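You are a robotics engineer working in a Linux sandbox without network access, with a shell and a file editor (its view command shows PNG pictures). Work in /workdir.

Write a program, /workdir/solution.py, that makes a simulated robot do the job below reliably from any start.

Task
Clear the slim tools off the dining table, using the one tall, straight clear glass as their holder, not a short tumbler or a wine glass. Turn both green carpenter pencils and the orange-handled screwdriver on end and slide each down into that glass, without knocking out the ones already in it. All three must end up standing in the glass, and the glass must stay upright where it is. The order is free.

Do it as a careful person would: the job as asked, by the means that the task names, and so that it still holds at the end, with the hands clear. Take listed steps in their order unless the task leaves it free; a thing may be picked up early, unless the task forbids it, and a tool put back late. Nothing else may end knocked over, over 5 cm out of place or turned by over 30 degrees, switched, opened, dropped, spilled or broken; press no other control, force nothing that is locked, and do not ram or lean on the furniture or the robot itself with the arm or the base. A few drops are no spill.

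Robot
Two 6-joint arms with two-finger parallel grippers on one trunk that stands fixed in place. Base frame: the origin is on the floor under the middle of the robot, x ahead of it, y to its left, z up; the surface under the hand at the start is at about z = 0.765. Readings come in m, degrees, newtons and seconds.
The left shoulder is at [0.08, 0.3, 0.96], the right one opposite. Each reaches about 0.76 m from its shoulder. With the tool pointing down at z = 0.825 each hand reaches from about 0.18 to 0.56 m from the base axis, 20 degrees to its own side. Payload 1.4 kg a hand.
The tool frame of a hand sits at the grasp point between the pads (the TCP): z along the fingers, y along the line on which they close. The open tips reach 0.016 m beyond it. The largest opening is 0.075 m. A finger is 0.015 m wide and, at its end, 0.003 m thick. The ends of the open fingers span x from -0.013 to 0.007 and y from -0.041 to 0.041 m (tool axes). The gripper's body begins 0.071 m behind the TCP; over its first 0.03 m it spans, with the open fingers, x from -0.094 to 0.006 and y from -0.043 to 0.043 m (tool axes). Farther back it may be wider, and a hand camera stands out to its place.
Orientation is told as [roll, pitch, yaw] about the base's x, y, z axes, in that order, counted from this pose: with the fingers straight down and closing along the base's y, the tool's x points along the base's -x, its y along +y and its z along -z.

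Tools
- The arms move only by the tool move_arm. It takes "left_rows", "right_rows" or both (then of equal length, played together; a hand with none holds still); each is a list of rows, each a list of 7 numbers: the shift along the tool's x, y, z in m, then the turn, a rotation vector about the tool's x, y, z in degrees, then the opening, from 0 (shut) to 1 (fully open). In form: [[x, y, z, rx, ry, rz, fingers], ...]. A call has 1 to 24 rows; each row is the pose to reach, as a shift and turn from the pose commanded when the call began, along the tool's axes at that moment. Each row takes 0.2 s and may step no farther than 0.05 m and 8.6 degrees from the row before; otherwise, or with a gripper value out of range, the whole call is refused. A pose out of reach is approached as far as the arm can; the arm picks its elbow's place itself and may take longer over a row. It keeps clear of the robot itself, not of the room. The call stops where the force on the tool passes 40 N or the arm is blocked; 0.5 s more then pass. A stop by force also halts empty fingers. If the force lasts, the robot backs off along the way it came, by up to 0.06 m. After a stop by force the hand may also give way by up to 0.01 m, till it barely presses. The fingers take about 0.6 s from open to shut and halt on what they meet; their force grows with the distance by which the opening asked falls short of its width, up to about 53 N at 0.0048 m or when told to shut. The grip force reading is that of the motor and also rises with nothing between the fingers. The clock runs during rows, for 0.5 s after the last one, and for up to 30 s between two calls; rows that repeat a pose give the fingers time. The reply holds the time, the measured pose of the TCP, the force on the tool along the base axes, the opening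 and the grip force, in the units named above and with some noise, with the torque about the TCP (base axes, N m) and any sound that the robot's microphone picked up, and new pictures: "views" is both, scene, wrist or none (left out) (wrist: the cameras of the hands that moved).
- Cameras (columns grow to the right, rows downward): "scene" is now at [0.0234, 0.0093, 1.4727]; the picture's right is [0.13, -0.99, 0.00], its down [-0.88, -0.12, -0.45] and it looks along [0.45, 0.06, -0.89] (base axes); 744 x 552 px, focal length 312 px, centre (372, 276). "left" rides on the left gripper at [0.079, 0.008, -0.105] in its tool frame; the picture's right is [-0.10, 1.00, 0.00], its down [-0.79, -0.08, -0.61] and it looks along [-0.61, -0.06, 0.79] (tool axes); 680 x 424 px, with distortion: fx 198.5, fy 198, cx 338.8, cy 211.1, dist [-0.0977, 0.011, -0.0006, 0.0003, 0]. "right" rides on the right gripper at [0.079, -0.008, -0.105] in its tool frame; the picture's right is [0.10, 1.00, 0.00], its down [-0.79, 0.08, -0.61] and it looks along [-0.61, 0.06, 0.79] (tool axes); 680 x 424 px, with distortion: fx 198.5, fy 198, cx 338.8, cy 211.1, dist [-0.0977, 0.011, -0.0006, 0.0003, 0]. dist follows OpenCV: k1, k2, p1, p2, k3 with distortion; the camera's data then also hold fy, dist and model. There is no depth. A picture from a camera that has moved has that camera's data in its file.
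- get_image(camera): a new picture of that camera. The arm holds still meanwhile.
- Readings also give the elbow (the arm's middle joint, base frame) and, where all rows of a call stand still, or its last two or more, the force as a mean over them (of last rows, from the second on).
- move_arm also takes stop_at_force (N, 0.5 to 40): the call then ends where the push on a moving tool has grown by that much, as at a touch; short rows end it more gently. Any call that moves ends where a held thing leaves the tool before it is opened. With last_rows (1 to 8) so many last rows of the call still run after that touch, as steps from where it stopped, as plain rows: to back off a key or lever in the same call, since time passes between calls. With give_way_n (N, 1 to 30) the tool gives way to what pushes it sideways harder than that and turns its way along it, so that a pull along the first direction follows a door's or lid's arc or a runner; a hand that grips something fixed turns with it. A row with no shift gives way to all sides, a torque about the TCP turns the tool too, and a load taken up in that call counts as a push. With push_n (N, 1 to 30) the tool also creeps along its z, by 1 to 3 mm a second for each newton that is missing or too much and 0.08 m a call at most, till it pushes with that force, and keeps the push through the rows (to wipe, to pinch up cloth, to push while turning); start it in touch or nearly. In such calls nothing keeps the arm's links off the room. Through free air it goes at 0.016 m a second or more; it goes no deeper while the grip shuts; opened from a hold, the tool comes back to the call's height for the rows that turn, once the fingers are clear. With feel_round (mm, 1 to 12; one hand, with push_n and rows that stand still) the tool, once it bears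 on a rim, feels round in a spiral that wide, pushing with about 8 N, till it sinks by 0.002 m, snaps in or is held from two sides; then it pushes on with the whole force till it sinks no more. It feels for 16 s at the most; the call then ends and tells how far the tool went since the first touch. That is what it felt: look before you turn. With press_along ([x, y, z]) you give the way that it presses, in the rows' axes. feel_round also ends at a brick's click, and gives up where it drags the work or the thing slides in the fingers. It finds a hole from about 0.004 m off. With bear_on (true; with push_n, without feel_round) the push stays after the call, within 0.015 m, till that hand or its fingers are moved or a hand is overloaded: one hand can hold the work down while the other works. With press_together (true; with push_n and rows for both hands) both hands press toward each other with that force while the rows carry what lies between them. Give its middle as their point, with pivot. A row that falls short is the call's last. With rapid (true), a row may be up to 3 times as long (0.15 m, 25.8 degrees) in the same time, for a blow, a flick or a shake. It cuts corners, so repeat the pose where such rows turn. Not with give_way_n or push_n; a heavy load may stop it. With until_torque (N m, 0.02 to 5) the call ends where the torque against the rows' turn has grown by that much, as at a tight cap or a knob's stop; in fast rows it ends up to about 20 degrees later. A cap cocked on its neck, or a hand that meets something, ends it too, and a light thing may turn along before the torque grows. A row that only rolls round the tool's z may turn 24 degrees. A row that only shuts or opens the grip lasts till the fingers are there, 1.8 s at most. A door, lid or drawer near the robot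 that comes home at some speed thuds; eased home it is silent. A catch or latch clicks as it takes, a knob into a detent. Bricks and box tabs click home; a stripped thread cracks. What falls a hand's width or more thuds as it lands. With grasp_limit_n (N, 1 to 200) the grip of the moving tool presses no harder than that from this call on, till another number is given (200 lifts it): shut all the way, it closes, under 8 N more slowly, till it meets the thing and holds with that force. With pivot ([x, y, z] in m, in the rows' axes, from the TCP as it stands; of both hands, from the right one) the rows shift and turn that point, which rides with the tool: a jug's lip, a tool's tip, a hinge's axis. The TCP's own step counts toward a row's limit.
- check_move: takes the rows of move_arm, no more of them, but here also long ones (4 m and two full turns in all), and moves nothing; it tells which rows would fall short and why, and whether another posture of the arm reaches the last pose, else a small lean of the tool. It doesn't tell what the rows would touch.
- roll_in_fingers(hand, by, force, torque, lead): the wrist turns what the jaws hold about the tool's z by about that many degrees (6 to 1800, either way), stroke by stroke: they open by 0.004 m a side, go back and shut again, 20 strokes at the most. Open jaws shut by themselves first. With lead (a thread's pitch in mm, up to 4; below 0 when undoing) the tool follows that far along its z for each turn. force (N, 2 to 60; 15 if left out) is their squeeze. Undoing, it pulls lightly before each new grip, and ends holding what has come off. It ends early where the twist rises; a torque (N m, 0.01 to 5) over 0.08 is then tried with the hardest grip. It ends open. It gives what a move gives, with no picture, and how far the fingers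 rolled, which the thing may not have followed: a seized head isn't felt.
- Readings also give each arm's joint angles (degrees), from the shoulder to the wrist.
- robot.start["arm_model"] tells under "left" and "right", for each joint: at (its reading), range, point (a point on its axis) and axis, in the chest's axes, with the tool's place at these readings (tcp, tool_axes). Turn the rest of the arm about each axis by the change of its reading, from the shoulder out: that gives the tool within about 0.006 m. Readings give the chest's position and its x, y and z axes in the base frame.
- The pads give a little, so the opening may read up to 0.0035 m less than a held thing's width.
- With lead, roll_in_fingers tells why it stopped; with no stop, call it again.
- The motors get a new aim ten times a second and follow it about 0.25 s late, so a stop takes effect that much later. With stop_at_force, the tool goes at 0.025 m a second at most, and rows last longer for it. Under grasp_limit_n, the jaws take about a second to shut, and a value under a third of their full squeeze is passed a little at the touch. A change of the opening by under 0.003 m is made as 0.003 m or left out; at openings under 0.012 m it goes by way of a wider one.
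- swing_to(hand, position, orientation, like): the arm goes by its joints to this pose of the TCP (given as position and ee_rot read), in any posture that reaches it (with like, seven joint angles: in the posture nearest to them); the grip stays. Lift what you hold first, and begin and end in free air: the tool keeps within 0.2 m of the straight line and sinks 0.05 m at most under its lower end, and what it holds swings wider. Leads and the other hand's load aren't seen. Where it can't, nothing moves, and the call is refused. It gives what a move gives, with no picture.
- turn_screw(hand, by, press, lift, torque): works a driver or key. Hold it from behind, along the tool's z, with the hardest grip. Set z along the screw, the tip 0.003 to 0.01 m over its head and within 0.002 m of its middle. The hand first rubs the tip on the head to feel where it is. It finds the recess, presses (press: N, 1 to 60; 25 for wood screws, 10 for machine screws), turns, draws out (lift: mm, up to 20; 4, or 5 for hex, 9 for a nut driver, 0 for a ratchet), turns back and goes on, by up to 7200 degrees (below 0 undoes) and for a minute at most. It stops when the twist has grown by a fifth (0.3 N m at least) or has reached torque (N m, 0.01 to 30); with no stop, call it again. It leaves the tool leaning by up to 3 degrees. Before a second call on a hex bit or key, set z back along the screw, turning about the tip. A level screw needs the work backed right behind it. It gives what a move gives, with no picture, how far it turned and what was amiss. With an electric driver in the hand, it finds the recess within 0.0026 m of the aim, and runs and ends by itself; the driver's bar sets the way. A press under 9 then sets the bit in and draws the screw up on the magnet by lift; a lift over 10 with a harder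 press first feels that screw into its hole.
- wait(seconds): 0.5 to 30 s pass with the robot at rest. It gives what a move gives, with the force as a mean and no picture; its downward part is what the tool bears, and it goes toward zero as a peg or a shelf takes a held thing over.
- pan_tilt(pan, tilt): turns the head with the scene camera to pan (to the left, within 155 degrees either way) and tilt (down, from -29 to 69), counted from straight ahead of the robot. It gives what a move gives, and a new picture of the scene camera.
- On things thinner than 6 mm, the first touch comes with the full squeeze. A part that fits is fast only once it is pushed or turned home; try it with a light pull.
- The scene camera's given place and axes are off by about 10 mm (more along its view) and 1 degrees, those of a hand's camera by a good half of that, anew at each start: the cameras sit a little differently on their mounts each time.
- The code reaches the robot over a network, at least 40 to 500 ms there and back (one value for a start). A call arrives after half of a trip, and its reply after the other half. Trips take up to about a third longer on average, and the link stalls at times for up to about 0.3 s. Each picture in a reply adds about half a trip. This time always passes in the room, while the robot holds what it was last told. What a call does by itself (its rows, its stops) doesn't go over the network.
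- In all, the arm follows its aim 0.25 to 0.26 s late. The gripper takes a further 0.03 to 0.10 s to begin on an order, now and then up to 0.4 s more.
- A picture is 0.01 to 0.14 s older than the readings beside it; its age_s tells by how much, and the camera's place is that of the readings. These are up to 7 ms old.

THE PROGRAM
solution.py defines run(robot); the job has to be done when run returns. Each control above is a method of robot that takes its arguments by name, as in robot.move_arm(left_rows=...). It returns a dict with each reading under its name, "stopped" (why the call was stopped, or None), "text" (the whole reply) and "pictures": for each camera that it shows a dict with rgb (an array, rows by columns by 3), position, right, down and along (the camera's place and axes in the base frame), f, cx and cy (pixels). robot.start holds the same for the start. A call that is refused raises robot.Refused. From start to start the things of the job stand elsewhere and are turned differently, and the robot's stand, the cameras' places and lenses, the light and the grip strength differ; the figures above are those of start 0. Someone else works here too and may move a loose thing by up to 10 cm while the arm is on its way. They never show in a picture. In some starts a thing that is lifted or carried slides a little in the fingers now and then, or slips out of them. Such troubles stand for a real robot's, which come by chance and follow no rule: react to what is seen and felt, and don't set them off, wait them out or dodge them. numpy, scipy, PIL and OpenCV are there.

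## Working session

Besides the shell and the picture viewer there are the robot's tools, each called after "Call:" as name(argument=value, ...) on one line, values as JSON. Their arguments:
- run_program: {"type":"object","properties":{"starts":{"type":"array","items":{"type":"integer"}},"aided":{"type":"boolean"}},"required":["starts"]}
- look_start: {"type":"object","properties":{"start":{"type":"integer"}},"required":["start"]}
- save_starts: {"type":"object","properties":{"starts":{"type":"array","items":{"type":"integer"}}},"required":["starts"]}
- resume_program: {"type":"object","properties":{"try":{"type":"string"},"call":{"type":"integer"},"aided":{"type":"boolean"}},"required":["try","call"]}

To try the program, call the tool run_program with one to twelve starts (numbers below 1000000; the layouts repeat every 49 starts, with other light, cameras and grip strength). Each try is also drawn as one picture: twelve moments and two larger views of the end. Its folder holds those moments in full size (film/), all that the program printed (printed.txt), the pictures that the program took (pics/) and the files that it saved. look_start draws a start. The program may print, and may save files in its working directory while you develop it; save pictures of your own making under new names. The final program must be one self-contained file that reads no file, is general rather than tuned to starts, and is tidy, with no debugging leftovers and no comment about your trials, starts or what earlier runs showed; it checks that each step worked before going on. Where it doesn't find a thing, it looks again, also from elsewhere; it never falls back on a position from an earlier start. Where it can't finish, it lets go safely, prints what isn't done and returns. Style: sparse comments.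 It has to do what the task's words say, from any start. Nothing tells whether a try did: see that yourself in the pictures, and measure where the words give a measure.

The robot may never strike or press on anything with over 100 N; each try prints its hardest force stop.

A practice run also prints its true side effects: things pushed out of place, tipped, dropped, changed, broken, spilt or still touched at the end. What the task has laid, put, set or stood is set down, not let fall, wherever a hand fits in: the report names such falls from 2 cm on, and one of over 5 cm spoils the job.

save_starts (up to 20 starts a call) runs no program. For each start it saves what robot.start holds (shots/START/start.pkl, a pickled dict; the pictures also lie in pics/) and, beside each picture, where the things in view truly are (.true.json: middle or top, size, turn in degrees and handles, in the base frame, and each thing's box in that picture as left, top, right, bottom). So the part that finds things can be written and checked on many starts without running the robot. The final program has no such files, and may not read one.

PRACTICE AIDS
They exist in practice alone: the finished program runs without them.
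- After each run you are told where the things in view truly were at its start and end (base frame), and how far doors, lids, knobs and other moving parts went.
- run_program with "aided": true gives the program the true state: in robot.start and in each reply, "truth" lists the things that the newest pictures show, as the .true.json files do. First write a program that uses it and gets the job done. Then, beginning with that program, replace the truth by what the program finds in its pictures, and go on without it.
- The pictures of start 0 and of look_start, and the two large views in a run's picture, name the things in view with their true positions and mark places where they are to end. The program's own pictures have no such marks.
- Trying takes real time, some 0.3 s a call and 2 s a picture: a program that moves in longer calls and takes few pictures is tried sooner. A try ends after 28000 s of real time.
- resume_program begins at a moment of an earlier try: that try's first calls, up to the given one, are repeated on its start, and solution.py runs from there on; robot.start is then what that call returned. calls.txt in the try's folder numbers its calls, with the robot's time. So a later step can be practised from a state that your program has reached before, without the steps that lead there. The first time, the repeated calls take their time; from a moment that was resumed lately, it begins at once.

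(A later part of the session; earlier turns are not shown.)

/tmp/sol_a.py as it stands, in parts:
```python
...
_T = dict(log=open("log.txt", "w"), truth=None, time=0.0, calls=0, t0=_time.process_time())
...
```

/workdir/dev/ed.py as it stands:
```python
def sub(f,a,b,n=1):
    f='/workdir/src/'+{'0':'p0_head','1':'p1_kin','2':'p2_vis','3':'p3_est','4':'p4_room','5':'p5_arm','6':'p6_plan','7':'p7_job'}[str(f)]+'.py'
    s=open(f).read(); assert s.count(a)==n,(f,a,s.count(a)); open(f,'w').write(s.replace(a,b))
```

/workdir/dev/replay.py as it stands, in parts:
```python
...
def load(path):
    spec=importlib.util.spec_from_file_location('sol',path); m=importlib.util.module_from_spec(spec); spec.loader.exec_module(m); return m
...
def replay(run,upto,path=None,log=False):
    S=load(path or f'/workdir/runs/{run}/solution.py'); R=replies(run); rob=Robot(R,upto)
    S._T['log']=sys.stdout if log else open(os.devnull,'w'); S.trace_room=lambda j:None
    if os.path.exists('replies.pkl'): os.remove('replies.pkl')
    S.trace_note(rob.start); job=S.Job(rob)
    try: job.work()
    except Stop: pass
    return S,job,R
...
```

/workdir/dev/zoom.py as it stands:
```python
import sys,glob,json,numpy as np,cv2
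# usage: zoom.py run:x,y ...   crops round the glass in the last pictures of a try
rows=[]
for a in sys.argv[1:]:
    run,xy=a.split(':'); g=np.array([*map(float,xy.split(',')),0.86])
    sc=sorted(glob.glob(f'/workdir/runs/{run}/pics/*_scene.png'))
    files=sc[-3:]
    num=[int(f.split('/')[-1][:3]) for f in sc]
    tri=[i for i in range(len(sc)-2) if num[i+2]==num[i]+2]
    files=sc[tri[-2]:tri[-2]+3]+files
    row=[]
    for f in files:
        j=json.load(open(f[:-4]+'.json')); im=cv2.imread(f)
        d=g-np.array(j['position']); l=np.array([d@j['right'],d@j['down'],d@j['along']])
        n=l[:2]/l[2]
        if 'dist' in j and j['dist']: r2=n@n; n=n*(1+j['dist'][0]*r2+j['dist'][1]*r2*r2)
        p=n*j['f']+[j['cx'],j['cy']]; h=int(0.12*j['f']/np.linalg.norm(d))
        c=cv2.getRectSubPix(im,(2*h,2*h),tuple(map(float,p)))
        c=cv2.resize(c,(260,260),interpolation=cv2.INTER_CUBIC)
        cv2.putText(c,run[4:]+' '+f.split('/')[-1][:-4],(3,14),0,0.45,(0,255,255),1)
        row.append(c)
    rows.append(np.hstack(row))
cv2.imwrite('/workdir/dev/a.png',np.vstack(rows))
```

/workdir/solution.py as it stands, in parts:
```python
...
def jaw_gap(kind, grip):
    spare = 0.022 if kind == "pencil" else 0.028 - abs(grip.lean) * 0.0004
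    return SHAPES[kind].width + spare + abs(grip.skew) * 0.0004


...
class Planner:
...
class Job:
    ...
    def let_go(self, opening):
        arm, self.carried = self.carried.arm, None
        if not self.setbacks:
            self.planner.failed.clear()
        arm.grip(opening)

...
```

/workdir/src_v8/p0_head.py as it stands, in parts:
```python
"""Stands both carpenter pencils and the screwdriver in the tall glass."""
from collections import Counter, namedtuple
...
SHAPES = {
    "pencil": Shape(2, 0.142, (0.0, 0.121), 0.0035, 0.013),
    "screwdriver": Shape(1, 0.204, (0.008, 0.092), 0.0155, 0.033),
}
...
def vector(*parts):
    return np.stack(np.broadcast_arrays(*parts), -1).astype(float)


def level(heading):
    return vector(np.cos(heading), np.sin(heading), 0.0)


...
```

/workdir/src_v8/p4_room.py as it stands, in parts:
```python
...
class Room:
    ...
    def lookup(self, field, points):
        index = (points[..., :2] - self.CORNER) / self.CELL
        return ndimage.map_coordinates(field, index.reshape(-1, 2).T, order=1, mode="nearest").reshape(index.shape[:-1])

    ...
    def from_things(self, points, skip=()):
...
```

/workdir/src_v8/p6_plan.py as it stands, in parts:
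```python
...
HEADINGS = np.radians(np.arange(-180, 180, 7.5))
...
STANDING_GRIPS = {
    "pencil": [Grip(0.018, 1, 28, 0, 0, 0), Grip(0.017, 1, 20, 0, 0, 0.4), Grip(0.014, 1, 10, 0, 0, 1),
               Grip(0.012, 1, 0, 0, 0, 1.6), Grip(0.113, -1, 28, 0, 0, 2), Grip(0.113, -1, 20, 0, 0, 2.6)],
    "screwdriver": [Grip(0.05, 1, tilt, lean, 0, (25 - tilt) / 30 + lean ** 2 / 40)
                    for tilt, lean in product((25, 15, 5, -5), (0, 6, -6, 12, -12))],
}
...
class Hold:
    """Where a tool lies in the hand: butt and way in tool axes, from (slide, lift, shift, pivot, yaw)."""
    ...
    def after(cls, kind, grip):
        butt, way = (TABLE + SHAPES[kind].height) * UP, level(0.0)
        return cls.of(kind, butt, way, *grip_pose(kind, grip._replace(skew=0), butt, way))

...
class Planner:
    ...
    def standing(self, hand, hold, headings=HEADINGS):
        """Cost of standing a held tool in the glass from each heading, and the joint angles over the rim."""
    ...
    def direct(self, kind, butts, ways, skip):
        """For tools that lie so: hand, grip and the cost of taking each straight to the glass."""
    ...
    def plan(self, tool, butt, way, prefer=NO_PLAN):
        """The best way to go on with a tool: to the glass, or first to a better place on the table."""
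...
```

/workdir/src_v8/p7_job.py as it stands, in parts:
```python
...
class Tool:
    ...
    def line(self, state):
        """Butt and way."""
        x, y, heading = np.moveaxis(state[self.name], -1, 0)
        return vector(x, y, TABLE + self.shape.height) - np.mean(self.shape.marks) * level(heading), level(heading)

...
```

View /workdir/runs/045_start971377/room_077.png

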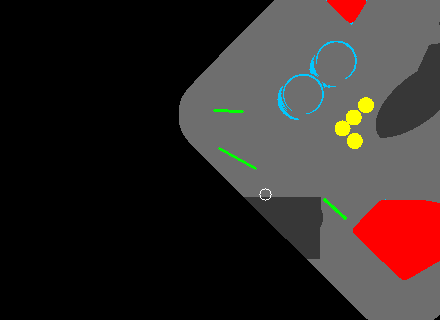

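```bash
cd /workdir; cat dev/replay.py; cat dev/y7.py | head -50; cat dev/build.py; python3 - <<'E'
import json,glob
for f in sorted(glob.glob('runs/044_start971377/pics/*_right.json'))[:400:1]:
    d=json.load(open(f))
    p=d.get('position')
    if p and p[2]<0.95: print(f[-14:-5],[round(v,3) for v in p],[round(v,2) for v in d['along']])
E
```

```text
# replay a run's recorded replies through a solution; stop when trace call number `upto` has been served and the next is asked
import os,sys,glob,pickle,importlib.util,numpy as np,cv2
os.makedirs('/tmp/rp',exist_ok=True); os.chdir('/tmp/rp')
class Stop(BaseException): pass
def load(path):
    spec=importlib.util.spec_from_file_location('sol',path); m=importlib.util.module_from_spec(spec); spec.loader.exec_module(m); return m
def replies(run):
    d='/workdir/runs/'+run; R=[]
    with open(d+'/replies.pkl','rb') as f:
        while True:
            try: R.append(pickle.load(f))
            except EOFError: break
    files=sorted(p for p in glob.glob(d+'/pics/*.png') if not os.path.basename(p).startswith('000'))
    k=0
    for i,r in enumerate(R):
        for c,p in (r.get('pictures') or {}).items():
            if i==0: p['file']=f'{d}/pics/000_{c}.png'
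            else: p['file']=files[k]; k+=1; assert c in p['file'],(c,p['file'])
    return R
def fill(r):
    for p in (r.get('pictures') or {}).values():
        if 'rgb' not in p: p['rgb']=cv2.imread(p['file'])[...,::-1].copy()
    return r
class Robot:
    class Refused(Exception): pass
    def __init__(s,R,upto): s.R,s.n,s.upto=R,1,upto; s.start=fill(R[0])
    def _next(s,**k):
        if s.n>=s.upto or s.n>=len(s.R): raise Stop
        s.n+=1; return fill(s.R[s.n-1])
    move_arm=get_image=pan_tilt=wait=swing_to=_next
def replay(run,upto,path=None,log=False):
    S=load(path or f'/workdir/runs/{run}/solution.py'); R=replies(run); rob=Robot(R,upto)
    S._T['log']=sys.stdout if log else open(os.devnull,'w'); S.trace_room=lambda j:None
    if os.path.exists('replies.pkl'): os.remove('replies.pkl')
    S.trace_note(rob.start); job=S.Job(rob)
    try: job.work()
    except Stop: pass
    return S,job,R
def view(S,job,R,call):
    r=fill(R[call-1]); cam=list(r['pictures'])[0]
    import types
    m=[x for x in R[:call] if 'left_joint angles' in x][-1]
    arms={h:types.SimpleNamespace(q=S.joints(h,m),width=m[h+'_width']) for h in S.SIDE}
    return job.belief.correct(S.View(r,cam,arms))
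def crop(run,calls,out='/workdir/dev/a.png',k=3,box=None,cols=3):
    R=replies(run); ims=[]
    for c in calls:
        for cam,p in R[c-1]['pictures'].items():
            im=cv2.imread(p['file']); x0,y0,x1,y1=box or (0,0,im.shape[1],im.shape[0])
            im=cv2.resize(im[y0:y1,x0:x1],None,fx=k,fy=k,interpolation=cv2.INTER_CUBIC); cv2.putText(im,f'{run[4:]} {c}',(2,14),0,0.5,(0,0,255),1); ims.append(im)
    return ims
def save(ims,cols=3,out='/workdir/dev/a.png'):
    h=max(i.shape[0] for i in ims); w=max(i.shape[1] for i in ims)
    ims=[np.pad(i,((0,h-i.shape[0]),(0,w-i.shape[1]),(0,0))) for i in ims]
    while len(ims)%cols: ims.append(ims[0]*0)
    cv2.imwrite(out,np.vstack([np.hstack(ims[i:i+cols]) for i in range(0,len(ims),cols)]))
# placeable pencil sightings in the recorded looks that match no lying pencil
from shadow import *
import collections
N=collections.Counter()
def patch(S):
    f=S.Job.see_lying
    def g(job,view,kind):
        if kind=='pencil':
            ts=[t for t in (S._T['truth'] or []) if 'pencil' in t['name'] and t['centre'][2]<0.775]
            for s in S.find_lying(view,kind):
                if (S.is_whole(s) or s.cut) and job.may_lie(view,s):
                    d=min([S.to_segment(s.marks.mean(0),*(t['centre']+k*0.07*S.level(np.radians(t['yaw'])) for k in(-1,1))) for t in ts]+[1])
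                    N[bool(s.cut),bool(d<0.05)]+=1
                    t=min(ts,key=lambda t:np.linalg.norm(t['centre']-s.marks.mean(0)),default=None)
                    ok=t is not None and (s.marks[1]-s.marks[0])@S.level(np.radians(t['yaw']))>0
                    if d>0.05 or s.cut and (not ok or '030' in RUN and view.camera!='scene'): print(RUN,S._T['calls'],view.camera,'cut' if s.cut else 'whole',s.marks[:,:2].round(3).tolist(),s.clear,round(float(d),3),'order',ok,round(float(s.sure),1),flush=True)
        return f(job,view,kind)
    S.Job.see_lying=g
for RUN in sys.argv[1:]:
    try: play(RUN,patch=patch)
    except Exception as e: print(RUN,'failed',repr(e))
print(N)
import glob,re,sys
final='final' in sys.argv
parts=sorted(glob.glob('/workdir/src/p*.py'))
extra=[a for a in sys.argv[1:] if a.endswith('.py')]
src=''
for i,p in enumerate(parts):
    src+=open(p).read()
    if i==0 and not final: src+=open('/workdir/dev/trace.py').read()+'\n\n'
for p in extra: src+='\n\n'+open(p).read()
if final: src=''.join(l for l in src.splitlines(True) if not re.match(r'\s*trace\w*\(',l))
src=src.rstrip('\n')+'\n'
open('/workdir/solution.py','w').write(src)
print(len(src.splitlines()),'lines')
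040_right [0.068, -0.467, 0.928] [0.26, -0.1, -0.96]
060_right [0.192, -0.496, 0.946] [-0.3, -0.55, -0.78]
063_right [0.193, -0.496, 0.905] [-0.3, -0.55, -0.78]
131_right [0.555, -0.051, 0.921] [0.04, -0.3, -0.95]
165_right [0.14, -0.456, 0.928] [0.25, -0.12, -0.96]
196_right [0.276, -0.374, 0.945] [0.01, -0.6, -0.8]
199_right [0.276, -0.373, 0.905] [0.02, -0.61, -0.8]
208_right [0.271, -0.37, 0.945] [0.03, -0.61, -0.79]
228_right [0.274, -0.369, 0.944] [0.02, -0.61, -0.79]
231_right [0.273, -0.368, 0.903] [0.02, -0.6, -0.8]
240_right [0.271, -0.371, 0.945] [0.03, -0.61, -0.79]
260_right [0.271, -0.368, 0.943] [0.02, -0.61, -0.79]
263_right [0.271, -0.369, 0.904] [0.02, -0.61, -0.79]
271_right [0.272, -0.369, 0.944] [0.04, -0.61, -0.79]
291_right [0.272, -0.368, 0.945] [0.02, -0.61, -0.79]
294_right [0.272, -0.367, 0.903] [0.02, -0.61, -0.79]
302_right [0.271, -0.368, 0.944] [0.03, -0.61, -0.79]
322_right [0.272, -0.368, 0.946] [0.03, -0.61, -0.79]
325_right [0.271, -0.367, 0.902] [0.02, -0.61, -0.79]
333_right [0.272, -0.367, 0.945] [0.03, -0.62, -0.79]
353_right [0.273, -0.365, 0.943] [0.02, -0.62, -0.79]
356_right [0.273, -0.366, 0.903] [0.03, -0.61, -0.79]
364_right [0.271, -0.367, 0.944] [0.02, -0.61, -0.79]
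384_right [0.272, -0.365, 0.943] [0.02, -0.62, -0.78]
387_right [0.272, -0.366, 0.901] [0.02, -0.61, -0.79]
395_right [0.273, -0.367, 0.944] [0.02, -0.62, -0.78]
415_right [0.272, -0.366, 0.942] [0.02, -0.62, -0.78]
418_right [0.273, -0.367, 0.902] [0.02, -0.62, -0.78]
426_right [0.271, -0.367, 0.944] [0.03, -0.62, -0.78]
446_right [0.274, -0.369, 0.943] [0.01, -0.62, -0.78]
449_right [0.273, -0.366, 0.902] [0.01, -0.62, -0.78]
457_right [0.272, -0.366, 0.943] [0.03, -0.63, -0.78]
477_right [0.272, -0.365, 0.942] [0.02, -0.62, -0.78]
480_right [0.274, -0.368, 0.902] [0.02, -0.62, -0.78]
488_right [0.272, -0.367, 0.944] [0.02, -0.62, -0.78]
509_right [0.275, -0.366, 0.943] [0.02, -0.63, -0.78]
512_right [0.272, -0.364, 0.9] [0.01, -0.63, -0.78]
520_right [0.271, -0.367, 0.943] [0.03, -0.62, -0.78]
541_right [0.273, -0.366, 0.942] [0.02, -0.63, -0.78]
544_right [0.273, -0.366, 0.901] [0.02, -0.62, -0.78]
552_right [0.272, -0.368, 0.942] [0.03, -0.63, -0.78]
572_right [0.271, -0.366, 0.943] [0.02, -0.63, -0.78]
575_right [0.272, -0.363, 0.901] [0.01, -0.62, -0.78]
583_right [0.273, -0.367, 0.942] [0.03, -0.63, -0.78]
603_right [0.272, -0.366, 0.941] [0.02, -0.63, -0.78]
606_right [0.273, -0.366, 0.901] [0.02, -0.62, -0.78]
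614_right [0.273, -0.366, 0.942] [0.02, -0.63, -0.78]
634_right [0.274, -0.366, 0.941] [0.02, -0.63, -0.77]
637_right [0.273, -0.365, 0.902] [0.02, -0.62, -0.78]
645_right [0.274, -0.367, 0.942] [0.02, -0.63, -0.78]
665_right [0.273, -0.365, 0.941] [0.02, -0.63, -0.78]
668_right [0.273, -0.367, 0.901] [0.01, -0.62, -0.78]
676_right [0.273, -0.367, 0.943] [0.01, -0.62, -0.78]
696_right [0.272, -0.366, 0.942] [0.02, -0.62, -0.78]
699_right [0.272, -0.365, 0.901] [0.02, -0.63, -0.78]
707_right [0.274, -0.366, 0.942] [0.03, -0.63, -0.77]
727_right [0.272, -0.365, 0.942] [0.02, -0.63, -0.78]
730_right [0.273, -0.366, 0.901] [0.02, -0.63, -0.78]
738_right [0.271, -0.367, 0.942] [0.02, -0.63, -0.78]
758_right [0.273, -0.365, 0.941] [0.02, -0.63, -0.78]
761_right [0.274, -0.367, 0.9] [0.01, -0.62, -0.78]
769_right [0.273, -0.368, 0.943] [0.02, -0.62, -0.78]
```

```bash
cd /workdir/dev; cat > z1.py <<'E'
from replay import *
import time
S,job,R=replay('045_start971377',63)
P=job.planner
print([(t.name,t.line(job.belief)) for t in job.tools])
for t in job.tools:
    t0=time.time(); print(t.name,P.plan(t,*t.line(job.belief)),time.time()-t0)
for kind,skip in (('pencil',['pencil 1']),('pencil',['pencil 1','pencil 4']),('screwdriver',['pencil 1','pencil 4','screwdriver 3'])):
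    shape=S.SHAPES[kind]
    x,y,h=np.meshgrid(np.arange(0.2,0.65,0.04),np.arange(-0.52,0.53,0.04),S.HEADINGS[::3])
    ways=S.level(h.ravel()); butts=S.vector(x.ravel(),y.ravel(),S.TABLE+shape.height)-ways*shape.length/2
    pts=butts[:,None]+np.linspace(0,shape.length,6)[:,None]*ways[:,None]
    space=np.minimum(job.room.lookup(job.room.free,pts),job.room.from_things(pts,skip)).min(1)
    ok=space>0.02
    later=np.min([c for _,_,c in P.direct(kind,butts[ok],ways[ok],skip)]+[np.full(ok.sum(),20)],0)
    for th in (0.055,0.045,0.035,0.025,0.02):
        m=space[ok]>=th
        print(kind,skip,th,m.sum(),(later[m]<20).sum(),later[m].min().round(2))
for hand in S.SIDE:
    for kind in S.SHAPES:
        print(hand,kind,[round(float(P.standing(hand,S.Hold.after(kind,g))[0].min()),1) for g in S.STANDING_GRIPS[kind]])
E
OMP_NUM_THREADS=1 python3 z1.py
```

```text
[('pencil 1', (array([ 0.2034, -0.5219,  0.7685]), array([-0.6681, -0.7441,  0.    ]))), ('screwdriver 3', (array([ 0.3564, -0.1763,  0.7805]), array([0.508 , 0.8614, 0.    ]))), ('pencil 4', (array([ 0.5579, -0.1143,  0.7685]), array([-0.0025,  1.    ,  0.    ])))]
pencil 1 Plan(cost=np.float64(22.54102275961119), hand='right', grip=Grip(at=0.065, side=-1, tilt=0, lean=0, skew=0, cost=0.0), target=(array([ 0.28  , -0.449 ,  0.7685]), array([ 0., -1.,  0.]))) 1.9015052318572998
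screwdriver 3 Plan(cost=np.float64(3.1754646693213973), hand='right', grip=Grip(at=0.055, side=-1, tilt=0, lean=0, skew=0, cost=0.0), target=(array([ 0.3679, -0.0721,  0.7805]), array([0.7071, 0.7071, 0.    ]))) 3.0665855407714844
pencil 4 Plan(cost=np.float64(4.687430263219577), hand='left', grip=Grip(at=0.113, side=-1, tilt=28, lean=0, skew=0, cost=2), target=None) 1.681182861328125
pencil ['pencil 1'] 0.055 708 0 20.0
pencil ['pencil 1'] 0.045 840 5 1.59
pencil ['pencil 1'] 0.035 1054 20 1.14
pencil ['pencil 1'] 0.025 1244 33 1.14
pencil ['pencil 1'] 0.02 1344 59 0.84
pencil ['pencil 1', 'pencil 4'] 0.055 992 7 1.17
pencil ['pencil 1', 'pencil 4'] 0.045 1128 20 1.17
pencil ['pencil 1', 'pencil 4'] 0.035 1310 30 1.14
pencil ['pencil 1', 'pencil 4'] 0.025 1478 43 1.14
pencil ['pencil 1', 'pencil 4'] 0.02 1568 69 0.84
screwdriver ['pencil 1', 'pencil 4', 'screwdriver 3'] 0.055 1146 96 0.71
screwdriver ['pencil 1', 'pencil 4', 'screwdriver 3'] 0.045 1246 110 0.71
screwdriver ['pencil 1', 'pencil 4', 'screwdriver 3'] 0.035 1418 135 0.71
screwdriver ['pencil 1', 'pencil 4', 'screwdriver 3'] 0.025 1562 145 0.71
screwdriver ['pencil 1', 'pencil 4', 'screwdriver 3'] 0.02 1628 155 0.71
left pencil [0.4, 0.5, 0.7, 0.9, 1.1, 1.3]
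left screwdriver [0.3, 0.3, 0.3, 0.3, 0.3, 0.3, 0.3, 0.3, 0.3, 0.3, 0.5, 0.5, 0.5, 0.4, 0.4, 0.6, 0.6, 0.6, 0.6, 0.6]
right pencil [inf, inf, inf, inf, inf, inf]
right screwdriver [inf, inf, inf, inf, inf, inf, inf, inf, inf, inf, inf, inf, inf, inf, inf, inf, inf, inf, inf, inf]
```

```bash
cd /workdir/dev; cat > e1.py <<'E'
from ed import sub
sub(6, """        self.failed = Counter()
""", """        self.failed, self.laid = Counter(), []
""")
sub(6, """        roomy = space >= min(0.055, np.sort(space)[-100])
        butts, ways = butts[roomy], ways[roomy]
""", """        roomy = space >= min(0.03, np.sort(space)[-100])
        butts, ways, space = butts[roomy], ways[roomy], space[roomy]
""")
sub(6, """        later = later + 3 * np.linalg.norm(butts + 0.06 * ways - near, axis=1)
""", """        later = later + 3 * np.linalg.norm(butts + 0.06 * ways - near, axis=1)
        later += np.where(space < 0.055, 15 - 200 * space, 0)
        later += sum(2.0 * (np.linalg.norm(butts - butt, axis=1) < 0.02) for butt in self.laid)
""")
sub(7, """        self.let_go(jaw_gap(kind, grip))
""", """        self.planner.laid.append(target[0])
        self.let_go(jaw_gap(kind, grip))
""")
sub(7, """        self.stowed[kind] += 1
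        self.let_go(arm.width + 0.011)
""", """        self.stowed[kind] += 1
        self.planner.laid.clear()
        self.let_go(arm.width + 0.011)
""")
sub(7, """        for kind, shape in SHAPES.items():
            if not self.stowed["screwdriver"]:
                if self.stowed[kind] < shape.count""", """        def effort(tool):
            return min(self.planner.plan(tool, *tool.line(self.belief)).cost, 30) + 2 * tool.tries

        for kind, shape in SHAPES.items():
            if not self.stowed["screwdriver"]:
                if self.stowed[kind] < shape.count""")
sub(7, """                    return min(tools, key=lambda tool: tool.tries + np.linalg.norm(self.belief[tool.name][:2]))
""", """                    return min(tools, key=effort)
""")
E
python3 e1.py && cd .. && python3 dev/build.py && cp solution.py /tmp/new_dev.py && cp dev/final_044.py solution.py && cd dev && cat > z2.py <<'E'
from replay import *
import time
S,job,R=replay('045_start971377',63)
N=load('/tmp/new_dev.py'); N._T['log']=open(os.devnull,'w')
P=N.Planner(job.belief,job.room)
for t in job.tools:
    t0=time.time(); print(t.name,P.plan(t,*t.line(job.belief)),time.time()-t0)
# screwdriver elsewhere, no other pencil
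rods=dict(job.room.rods); del rods['pencil 4']
rng=np.random.default_rng(0)
t=job.tools[0]
for k in range(14):
    c=np.array([0.409,-0.092,0.78])+rng.uniform(0.05,0.1)*S.level(rng.uniform(-1.6,0.9)); w=S.level(np.radians(58+rng.uniform(-30,30)))
    job.room.rods=dict(rods); job.room.rods['screwdriver 3']=(c-0.105*w,c+0.105*w,rods['screwdriver 3'][2])
    p=P.plan(t,*t.line(job.belief)); print(c.round(2),round(p.cost,1),p.target and p.target[0].round(2))
E
OMP_NUM_THREADS=1 python3 z2.py
```

```text
1843 lines
pencil 1 Plan(cost=np.float64(12.119068180897328), hand='right', grip=Grip(at=0.065, side=1, tilt=20, lean=0, skew=0, cost=0.3333333333333333), target=(array([ 0.3472, -0.0544,  0.7685]), array([-0.3827, -0.9239,  0.    ]))) 1.8987996578216553
screwdriver 3 Plan(cost=np.float64(3.1754646693213973), hand='right', grip=Grip(at=0.055, side=-1, tilt=0, lean=0, skew=0, cost=0.0), target=(array([ 0.3679, -0.0721,  0.7805]), array([0.7071, 0.7071, 0.    ]))) 3.1323044300079346
pencil 4 Plan(cost=np.float64(4.687430263219577), hand='left', grip=Grip(at=0.113, side=-1, tilt=28, lean=0, skew=0, cost=2), target=None) 1.6486506462097168
[ 0.46 -0.16  0.78] 5.2 [ 0.37 -0.07  0.77]
[ 0.46 -0.07  0.78] 7.2 [ 0.39 -0.05  0.77]
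[ 0.49 -0.07  0.78] 5.5 [ 0.39 -0.05  0.77]
[ 0.5  -0.05  0.78] 6.7 [0.45 0.01 0.77]
[ 0.41 -0.18  0.78] 5.6 [ 0.41 -0.03  0.77]
[ 0.46 -0.06  0.78] 10.5 [ 0.39 -0.01  0.77]
[ 0.46 -0.13  0.78] 5.2 [ 0.37 -0.07  0.77]
[ 0.47 -0.09  0.78] 5.5 [ 0.39 -0.05  0.77]
[ 0.47 -0.14  0.78] 5.5 [ 0.39 -0.05  0.77]
[ 0.51 -0.08  0.78] 5.5 [ 0.41 -0.03  0.77]
[ 0.48 -0.14  0.78] 5.2 [ 0.37 -0.07  0.77]
[ 0.49 -0.12  0.78] 5.5 [ 0.41 -0.03  0.77]
[ 0.47 -0.05  0.78] 6.4 [ 0.39 -0.05  0.77]
[ 0.48 -0.1   0.78] 5.5 [ 0.41 -0.03  0.77]
```

```bash
cd /workdir; python3 dev/build.py; OMP_NUM_THREADS=1 python3 dev/zoom.py 044_start599902:0.475,0.075 044_start222925:0.517,0.063 044_start536813:0.534,-0.174
```

```text
1843 lines
```

View /workdir/dev/a.png

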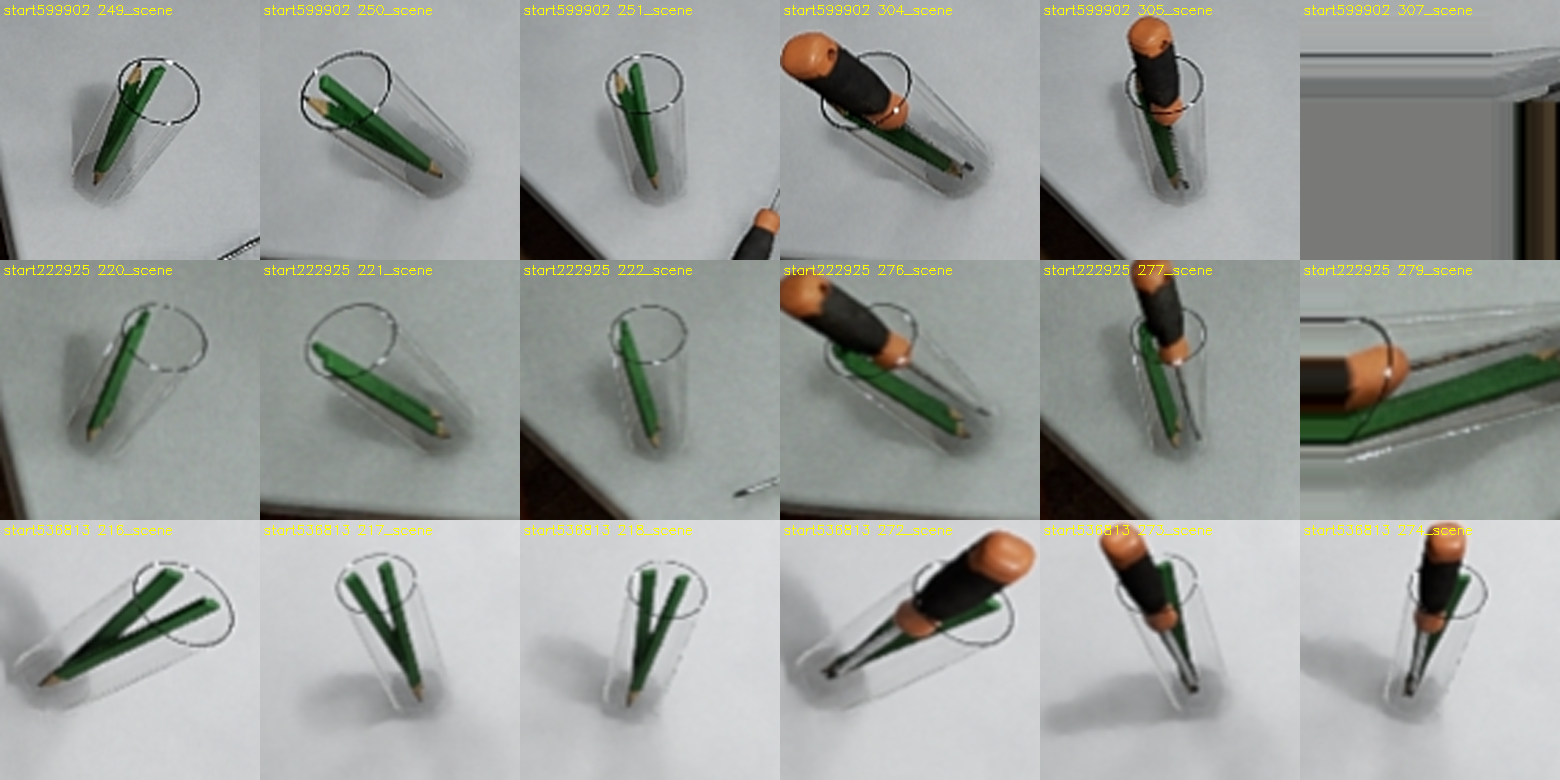

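Call:
run_program(starts=[971377,4901,9801])

```text
start 971377: the program ran to its end; ended at 741 s after 318 calls; force stops 0; side effects: none; picture: runs/046_start971377/film.png
truly, at the start (base frame, m): carpenter pencil middle [0.094, -0.48, 0.768], turned 147.0 degrees; tall glass middle [0.224, -0.233, 0.84], turned 108.0 degrees; carpenter pencil middle [0.151, -0.575, 0.768], turned -132.0 degrees; cross screwdriver middle [0.409, -0.092, 0.78], turned 58.0 degrees; blue-rimmed plate middle [0.697, -0.414, 0.786], turned 44.0 degrees; blue-rimmed plate middle [0.696, -0.413, 0.78], turned 46.0 degrees; blue-rimmed plate middle [0.697, -0.413, 0.773], turned 46.0 degrees; tumbler middle [0.602, -0.687, 0.813], turned 46.0 degrees
truly, at the end (base frame, m): carpenter pencil middle [0.224, -0.244, 0.847], turned -113.0 degrees; tall glass middle [0.224, -0.233, 0.84], turned 108.0 degrees; carpenter pencil middle [0.222, -0.235, 0.847], turned 62.0 degrees; cross screwdriver middle [0.225, -0.223, 0.879], turned 79.0 degrees
Setback: the pencil is no longer where it was
All three stand in the glass.

start 4901: the program ran to its end; ended at 1016 s after 379 calls; force stops 0; side effects: none; picture: runs/046_start4901/film.png
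truly, at the start (base frame, m): carpenter pencil middle [0.094, -0.48, 0.768], turned 147.0 degrees; tall glass middle [0.224, -0.233, 0.84], turned 108.0 degrees; carpenter pencil middle [0.151, -0.575, 0.768], turned -132.0 degrees; cross screwdriver middle [0.409, -0.092, 0.78], turned 58.0 degrees; blue-rimmed plate middle [0.697, -0.414, 0.786], turned 44.0 degrees; blue-rimmed plate middle [0.696, -0.413, 0.78], turned 46.0 degrees; blue-rimmed plate middle [0.697, -0.413, 0.773], turned 46.0 degrees; tumbler middle [0.602, -0.687, 0.813], turned 46.0 degrees
truly, at the end (base frame, m): carpenter pencil middle [0.23, -0.244, 0.847], turned -140.0 degrees; tall glass middle [0.224, -0.233, 0.84], turned 108.0 degrees; carpenter pencil middle [0.218, -0.241, 0.847], turned 42.0 degrees; cross screwdriver middle [0.221, -0.224, 0.878], turned 25.0 degrees
Setback: the left arm was stopped: stopped in row 5 (left hand): the held thing left the tool; the commanded pose is now the measured one
All three stand in the glass.

start 9801: the program ran to its end; ended at 1075 s after 435 calls; force stops 0; side effects: none; picture: runs/046_start9801/film.png
truly, at the start (base frame, m): carpenter pencil middle [0.094, -0.48, 0.768], turned 147.0 degrees; tall glass middle [0.224, -0.233, 0.84], turned 108.0 degrees; carpenter pencil middle [0.151, -0.575, 0.768], turned -132.0 degrees; cross screwdriver middle [0.409, -0.092, 0.78], turned 58.0 degrees; blue-rimmed plate middle [0.697, -0.414, 0.786], turned 44.0 degrees; blue-rimmed plate middle [0.696, -0.413, 0.78], turned 46.0 degrees; blue-rimmed plate middle [0.697, -0.413, 0.773], turned 46.0 degrees; tumbler middle [0.602, -0.687, 0.813], turned 46.0 degrees
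truly, at the end (base frame, m): carpenter pencil middle [0.227, -0.242, 0.848], turned -91.0 degrees; tall glass middle [0.224, -0.233, 0.84], turned 108.0 degrees; carpenter pencil middle [0.222, -0.249, 0.848], turned 81.0 degrees; cross screwdriver middle [0.218, -0.231, 0.879], turned 11.0 degrees
Setback: the pencil is no longer where it was
Setback: the left arm was stopped: stopped in row 5 (left hand): the held thing left the tool; the commanded pose is now the measured one
Setback: the left arm was stopped: stopped in row 9 (left hand): the held thing left the tool; the commanded pose is now the measured one
All three stand in the glass.
```

```bash
cd /workdir; for r in 046_start971377 046_start4901 046_start9801; do echo == $r; grep -E "PLAN|SETBACK|RELEASE" runs/$r/log.txt | sed -e 's/np.float64//g; s/Plan(cost=//; s/array//g' | awk '{k=$0; sub(/^\[[^]]*\]/,"",k); print}' | cut -c1-210; done
```

```text
== 046_start971377
[ 14   42.4] PLAN pencil 1 (9.004574421437283), hand='right', grip=Grip(at=0.065, side=-1, tilt=0, lean=8, skew=0, cost=1.5), target=(([ 0.56  , -0.009 ,  0.7685]), ([ 0., -1.,  0.])))
[ 21   70.0] PLAN pencil 1 (8.90713812098101), hand='right', grip=Grip(at=0.065, side=-1, tilt=0, lean=8, skew=0, cost=1.5), target=(([ 0.56  , -0.009 ,  0.7685]), ([ 0., -1.,  0.])))
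[ 25   79.2] PLAN pencil 1 (8.902756012176534), hand='right', grip=Grip(at=0.065, side=-1, tilt=0, lean=8, skew=0, cost=1.5), target=(([ 0.56  , -0.009 ,  0.7685]), ([ 0., -1.,  0.])))
[ 32   93.0] SETBACK the pencil is no longer where it was
[ 41  120.3] PLAN pencil 2 (9.622938719107099), hand='right', grip=Grip(at=0.065, side=1, tilt=20, lean=0, skew=0, cost=0.3333333333333333), target=(([ 0.56  , -0.111 ,  0.7685]), ([0., 1., 0.])))
[ 45  136.6] PLAN pencil 2 (9.623846698644558), hand='right', grip=Grip(at=0.065, side=1, tilt=20, lean=0, skew=0, cost=0.3333333333333333), target=(([ 0.56  , -0.111 ,  0.7685]), ([0., 1., 0.])))
[ 74  203.0] PLAN pencil 4 (4.44580884635714), hand='left', grip=Grip(at=0.113, side=-1, tilt=28, lean=0, skew=0, cost=2), target=None)
[ 83  234.2] PLAN pencil 4 (4.548164461855298), hand='left', grip=Grip(at=0.113, side=-1, tilt=28, lean=0, skew=0, cost=2), target=None)
[122  302.4]    RELEASE at 8.1776
[139  352.9] PLAN pencil 1 (6.499756503399999), hand='right', grip=Grip(at=0.065, side=-1, tilt=20, lean=0, skew=0, cost=0.3333333333333333), target=(([0.56  , 0.031 , 0.7685]), ([ 0., -1.,  0.])))
[143  367.1] PLAN pencil 1 (6.49945535670847), hand='right', grip=Grip(at=0.065, side=-1, tilt=20, lean=0, skew=0, cost=0.3333333333333333), target=(([0.56  , 0.031 , 0.7685]), ([ 0., -1.,  0.])))
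[171  431.9] PLAN pencil 5 (1.7008255237188008), hand='left', grip=Grip(at=0.018, side=1, tilt=28, lean=0, skew=0, cost=0), target=None)
[175  444.8] PLAN pencil 5 (1.7061734557567614), hand='left', grip=Grip(at=0.018, side=1, tilt=28, lean=0, skew=0, cost=0), target=None)
[215  512.4]    RELEASE at -0.6426
[232  559.6] PLAN screwdriver 3 (3.1177448974210016), hand='right', grip=Grip(at=0.055, side=-1, tilt=0, lean=0, skew=0, cost=0.0), target=(([ 0.3858, -0.119 ,  0.7805]), ([0.9239, 0.3827, 0.    ])))
[236  577.6] PLAN screwdriver 3 (3.1183598078492736), hand='right', grip=Grip(at=0.055, side=-1, tilt=0, lean=0, skew=0, cost=0.0), target=(([ 0.3858, -0.119 ,  0.7805]), ([0.9239, 0.3827, 0.    ])))
[264  636.7] PLAN screwdriver 6 (0.7232640813440158), hand='left', grip=Grip(at=0.05, side=1, tilt=25, lean=0, skew=0, cost=0.0), target=None)
[269  651.5] PLAN screwdriver 6 (0.7294213460184812), hand='left', grip=Grip(at=0.05, side=1, tilt=25, lean=0, skew=0, cost=0.0), target=None)
[307  712.2]    RELEASE at 0.7186
== 046_start4901
[ 14   46.2] PLAN pencil 3 (8.827836111811816), hand='right', grip=Grip(at=0.065, side=-1, tilt=0, lean=8, skew=0, cost=1.5), target=(([ 0.56  , -0.009 ,  0.7685]), ([ 0., -1.,  0.])))
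[ 20   71.4] PLAN pencil 3 (8.894293144948282), hand='right', grip=Grip(at=0.065, side=-1, tilt=0, lean=8, skew=0, cost=1.5), target=(([ 0.56  , -0.009 ,  0.7685]), ([ 0., -1.,  0.])))
[ 24   82.4] PLAN pencil 3 (8.884223623259825), hand='right', grip=Grip(at=0.065, side=-1, tilt=0, lean=8, skew=0, cost=1.5), target=(([ 0.56  , -0.009 ,  0.7685]), ([ 0., -1.,  0.])))
[ 54  166.2] PLAN pencil 4 (2.5324063992618555), hand='left', grip=Grip(at=0.018, side=1, tilt=28, lean=0, skew=0, cost=0), target=None)
[ 63  199.5] PLAN pencil 4 (4.526507355694292), hand='right', grip=Grip(at=0.065, side=-1, tilt=20, lean=0, skew=0, cost=0.3333333333333333), target=(([0.56  , 0.031 , 0.7685]), ([ 0., -1.,  0.])))
[ 70  226.3] PLAN pencil 4 (2.7202725977787425), hand='left', grip=Grip(at=0.018, side=1, tilt=28, lean=0, skew=0, cost=0), target=None)
[ 76  245.3] PLAN pencil 4 (2.7077245373864094), hand='left', grip=Grip(at=0.018, side=1, tilt=28, lean=0, skew=0, cost=0), target=None)
[ 79  252.9] PLAN pencil 4 (4.5605166389161855), hand='right', grip=Grip(at=0.065, side=-1, tilt=20, lean=0, skew=0, cost=0.3333333333333333), target=(([0.56  , 0.031 , 0.7685]), ([ 0., -1.,  0.])))
[ 86  277.1] PLAN pencil 4 (4.56110666914682), hand='right', grip=Grip(at=0.065, side=-1, tilt=20, lean=0, skew=0, cost=0.3333333333333333), target=(([0.56  , 0.031 , 0.7685]), ([ 0., -1.,  0.])))
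[113  344.4] PLAN pencil 5 (1.8563113468444747), hand='left', grip=Grip(at=0.018, side=1, tilt=28, lean=0, skew=0, cost=0), target=None)
[118  361.7] PLAN pencil 5 (1.8448341924111862), hand='left', grip=Grip(at=0.018, side=1, tilt=28, lean=0, skew=0, cost=0), target=None)
[157  440.5]    RELEASE at 5.0578
[174  495.9] PLAN pencil 1 (9.945780806147742), hand='right', grip=Grip(at=0.065, side=1, tilt=20, lean=0, skew=0, cost=0.3333333333333333), target=(([ 0.56  , -0.111 ,  0.7685]), ([0., 1., 0.])))
[178  510.6] PLAN pencil 1 (9.946947103082504), hand='right', grip=Grip(at=0.065, side=1, tilt=20, lean=0, skew=0, cost=0.3333333333333333), target=(([ 0.56  , -0.111 ,  0.7685]), ([0., 1., 0.])))
[206  584.8] PLAN pencil 6 (4.633894347591836), hand='left', grip=Grip(at=0.113, side=-1, tilt=28, lean=0, skew=0, cost=2), target=None)
[210  601.9] PLAN pencil 6 (4.638674903596776), hand='left', grip=Grip(at=0.113, side=-1, tilt=28, lean=0, skew=0, cost=2), target=None)
[222  627.6] SETBACK the left arm was stopped: stopped in row 5 (left hand): the held thing left the tool; the commanded pose is now the measured one
[232  658.2] PLAN pencil 7 (4.3462635167391), hand='left', grip=Grip(at=0.113, side=-1, tilt=28, lean=0, skew=0, cost=2), target=None)
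[236  675.2] PLAN pencil 7 (4.344155134841755), hand='left', grip=Grip(at=0.113, side=-1, tilt=28, lean=0, skew=0, cost=2), target=None)
[272  749.0]    RELEASE at 21.4845
[289  803.3] PLAN screwdriver 2 (3.1004170102803164), hand='right', grip=Grip(at=0.055, side=-1, tilt=0, lean=0, skew=0, cost=0.0), target=(([ 0.3858, -0.119 ,  0.7805]), ([0.9239, 0.3827, 0.    ])))
[293  821.7] PLAN screwdriver 2 (3.1003156567429304), hand='right', grip=Grip(at=0.055, side=-1, tilt=0, lean=0, skew=0, cost=0.0), target=(([ 0.3858, -0.119 ,  0.7805]), ([0.9239, 0.3827, 0.    ])))
[322  891.1] PLAN screwdriver 8 (0.6872278837201774), hand='left', grip=Grip(at=0.05, side=1, tilt=25, lean=0, skew=0, cost=0.0), target=None)
[327  907.0] PLAN screwdriver 8 (0.7063459805796044), hand='left', grip=Grip(at=0.05, side=1, tilt=25, lean=0, skew=0, cost=0.0), target=None)
[368  983.6]    RELEASE at -0.9561
== 046_start9801
[ 14   43.1] PLAN pencil 1 (9.493651877805046), hand='right', grip=Grip(at=0.065, side=-1, tilt=0, lean=8, skew=0, cost=1.5), target=(([ 0.56  , -0.009 ,  0.7685]), ([ 0., -1.,  0.])))
[ 20   68.7] PLAN pencil 1 (9.465176696790264), hand='right', grip=Grip(at=0.065, side=-1, tilt=0, lean=8, skew=0, cost=1.5), target=(([ 0.56  , -0.009 ,  0.7685]), ([ 0., -1.,  0.])))
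[ 24   78.2] PLAN pencil 1 (9.391250314535759), hand='right', grip=Grip(at=0.065, side=-1, tilt=0, lean=8, skew=0, cost=1.5), target=(([ 0.56  , -0.009 ,  0.7685]), ([ 0., -1.,  0.])))
[ 53  148.2] PLAN pencil 4 (2.364266006408601), hand='left', grip=Grip(at=0.018, side=1, tilt=28, lean=0, skew=0, cost=0), target=None)
[ 62  179.8] PLAN pencil 4 (2.62757146207154), hand='left', grip=Grip(at=0.018, side=1, tilt=28, lean=0, skew=0, cost=0), target=None)
[ 65  188.3] PLAN pencil 4 (4.7531888489899385), hand='right', grip=Grip(at=0.065, side=1, tilt=-45, lean=0, skew=0, cost=0.75), target=(([0.56  , 0.071 , 0.7685]), ([ 0., -1.,  0.])))
[ 71  210.8] PLAN pencil 4 (4.7494086610092365), hand='right', grip=Grip(at=0.065, side=1, tilt=-45, lean=0, skew=0, cost=0.75), target=(([0.56  , 0.071 , 0.7685]), ([ 0., -1.,  0.])))
[ 75  218.3] SETBACK the pencil is no longer where it was
[ 83  242.2] PLAN pencil 4 (6.038196191955763), hand='right', grip=Grip(at=0.065, side=1, tilt=-45, lean=8, skew=0, cost=2.25), target=(([0.56  , 0.111 , 0.7685]), ([ 0., -1.,  0.])))
[ 87  259.5] PLAN pencil 4 (6.0399434959631), hand='right', grip=Grip(at=0.065, side=1, tilt=-45, lean=8, skew=0, cost=2.25), target=(([0.56  , 0.111 , 0.7685]), ([ 0., -1.,  0.])))
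[116  323.5] PLAN pencil 5 (1.1826806897615976), hand='left', grip=Grip(at=0.018, side=1, tilt=28, lean=0, skew=0, cost=0), target=None)
[120  338.5] PLAN pencil 5 (1.2008268710082506), hand='left', grip=Grip(at=0.018, side=1, tilt=28, lean=0, skew=0, cost=0), target=None)
[156  404.3]    RELEASE at 9.2138
[173  453.5] PLAN pencil 2 (10.147250798971099), hand='right', grip=Grip(at=0.065, side=1, tilt=20, lean=0, skew=0, cost=0.3333333333333333), target=(([ 0.56  , -0.111 ,  0.7685]), ([0., 1., 0.])))
[177  467.5] PLAN pencil 2 (10.147757183221938), hand='right', grip=Grip(at=0.065, side=1, tilt=20, lean=0, skew=0, cost=0.3333333333333333), target=(([ 0.56  , -0.111 ,  0.7685]), ([0., 1., 0.])))
[206  535.8] PLAN pencil 6 (4.676781970844444), hand='left', grip=Grip(at=0.113, side=-1, tilt=28, lean=0, skew=0, cost=2), target=None)
[211  553.8] PLAN pencil 6 (4.739458437461359), hand='left', grip=Grip(at=0.113, side=-1, tilt=28, lean=0, skew=0, cost=2), target=None)
[247  621.1]    RELEASE at 18.8939
[264  673.2] PLAN screwdriver 3 (3.1060789174983636), hand='right', grip=Grip(at=0.055, side=-1, tilt=0, lean=0, skew=0, cost=0.0), target=(([ 0.3858, -0.119 ,  0.7805]), ([0.9239, 0.3827, 0.    ])))
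[268  691.1] PLAN screwdriver 3 (3.1061589695606804), hand='right', grip=Grip(at=0.055, side=-1, tilt=0, lean=0, skew=0, cost=0.0), target=(([ 0.3858, -0.119 ,  0.7805]), ([0.9239, 0.3827, 0.    ])))
[296  752.5] PLAN screwdriver 7 (0.6930394003840477), hand='left', grip=Grip(at=0.05, side=1, tilt=25, lean=0, skew=0, cost=0.0), target=None)
[301  767.9] PLAN screwdriver 7 (0.7242741803735022), hand='left', grip=Grip(at=0.05, side=1, tilt=25, lean=0, skew=0, cost=0.0), target=None)
[313  790.8] SETBACK the left arm was stopped: stopped in row 5 (left hand): the held thing left the tool; the commanded pose is now the measured one
[323  819.4] PLAN screwdriver 8 (1.3159938297020342), hand='left', grip=Grip(at=0.05, side=1, tilt=15, lean=0, skew=0, cost=0.3333333333333333), target=None)
[328  835.0] PLAN screwdriver 8 (1.3570628491951537), hand='left', grip=Grip(at=0.05, side=1, tilt=15, lean=0, skew=0, cost=0.3333333333333333), target=None)
[340  859.0] SETBACK the left arm was stopped: stopped in row 9 (left hand): the held thing left the tool; the commanded pose is now the measured one
[350  886.6] PLAN screwdriver 9 (3.189051920904694), hand='right', grip=Grip(at=0.055, side=-1, tilt=0, lean=0, skew=0, cost=0.0), target=(([ 0.3458, -0.079 ,  0.7805]), ([0.9239, 0.3827, 0.    ])))
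[354  904.2] PLAN screwdriver 9 (3.189320377817461), hand='right', grip=Grip(at=0.055, side=-1, tilt=0, lean=0, skew=0, cost=0.0), target=(([ 0.3458, -0.079 ,  0.7805]), ([0.9239, 0.3827, 0.    ])))
[382  965.7] PLAN screwdriver 10 (0.7991809787088687), hand='left', grip=Grip(at=0.05, side=1, tilt=25, lean=0, skew=0, cost=0.0), target=None)
[387  981.1] PLAN screwdriver 10 (0.7935932282770346), hand='left', grip=Grip(at=0.05, side=1, tilt=25, lean=0, skew=0, cost=0.0), target=None)
[424 1045.1]    RELEASE at -2.541
```

```bash
cd /workdir; python3 dev/build.py final; awk 'length>120' solution.py; grep -n "trace\|truth\|open(" solution.py; python3 -m py_compile solution.py && cp solution.py dev/final_047.py && cp -r src src_v9; diff dev/final_044.py solution.py
```

```text
1757 lines
920c920
<         self.failed = Counter()
---
>         self.failed, self.laid = Counter(), []
1026,1027c1026,1027
<         roomy = space >= min(0.055, np.sort(space)[-100])
<         butts, ways = butts[roomy], ways[roomy]
---
>         roomy = space >= min(0.03, np.sort(space)[-100])
>         butts, ways, space = butts[roomy], ways[roomy], space[roomy]
1029a1030,1031
>         later += np.where(space < 0.055, 15 - 200 * space, 0)
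>         later += sum(2.0 * (np.linalg.norm(butts - butt, axis=1) < 0.02) for butt in self.laid)
1582a1585
>         self.planner.laid.append(target[0])
1655a1659
>         self.planner.laid.clear()
1695a1700,1702
>         def effort(tool):
>             return min(self.planner.plan(tool, *tool.line(self.belief)).cost, 30) + 2 * tool.tries
> 
1702c1709
<                     return min(tools, key=lambda tool: tool.tries + np.linalg.norm(self.belief[tool.name][:2]))
---
>                     return min(tools, key=effort)
```

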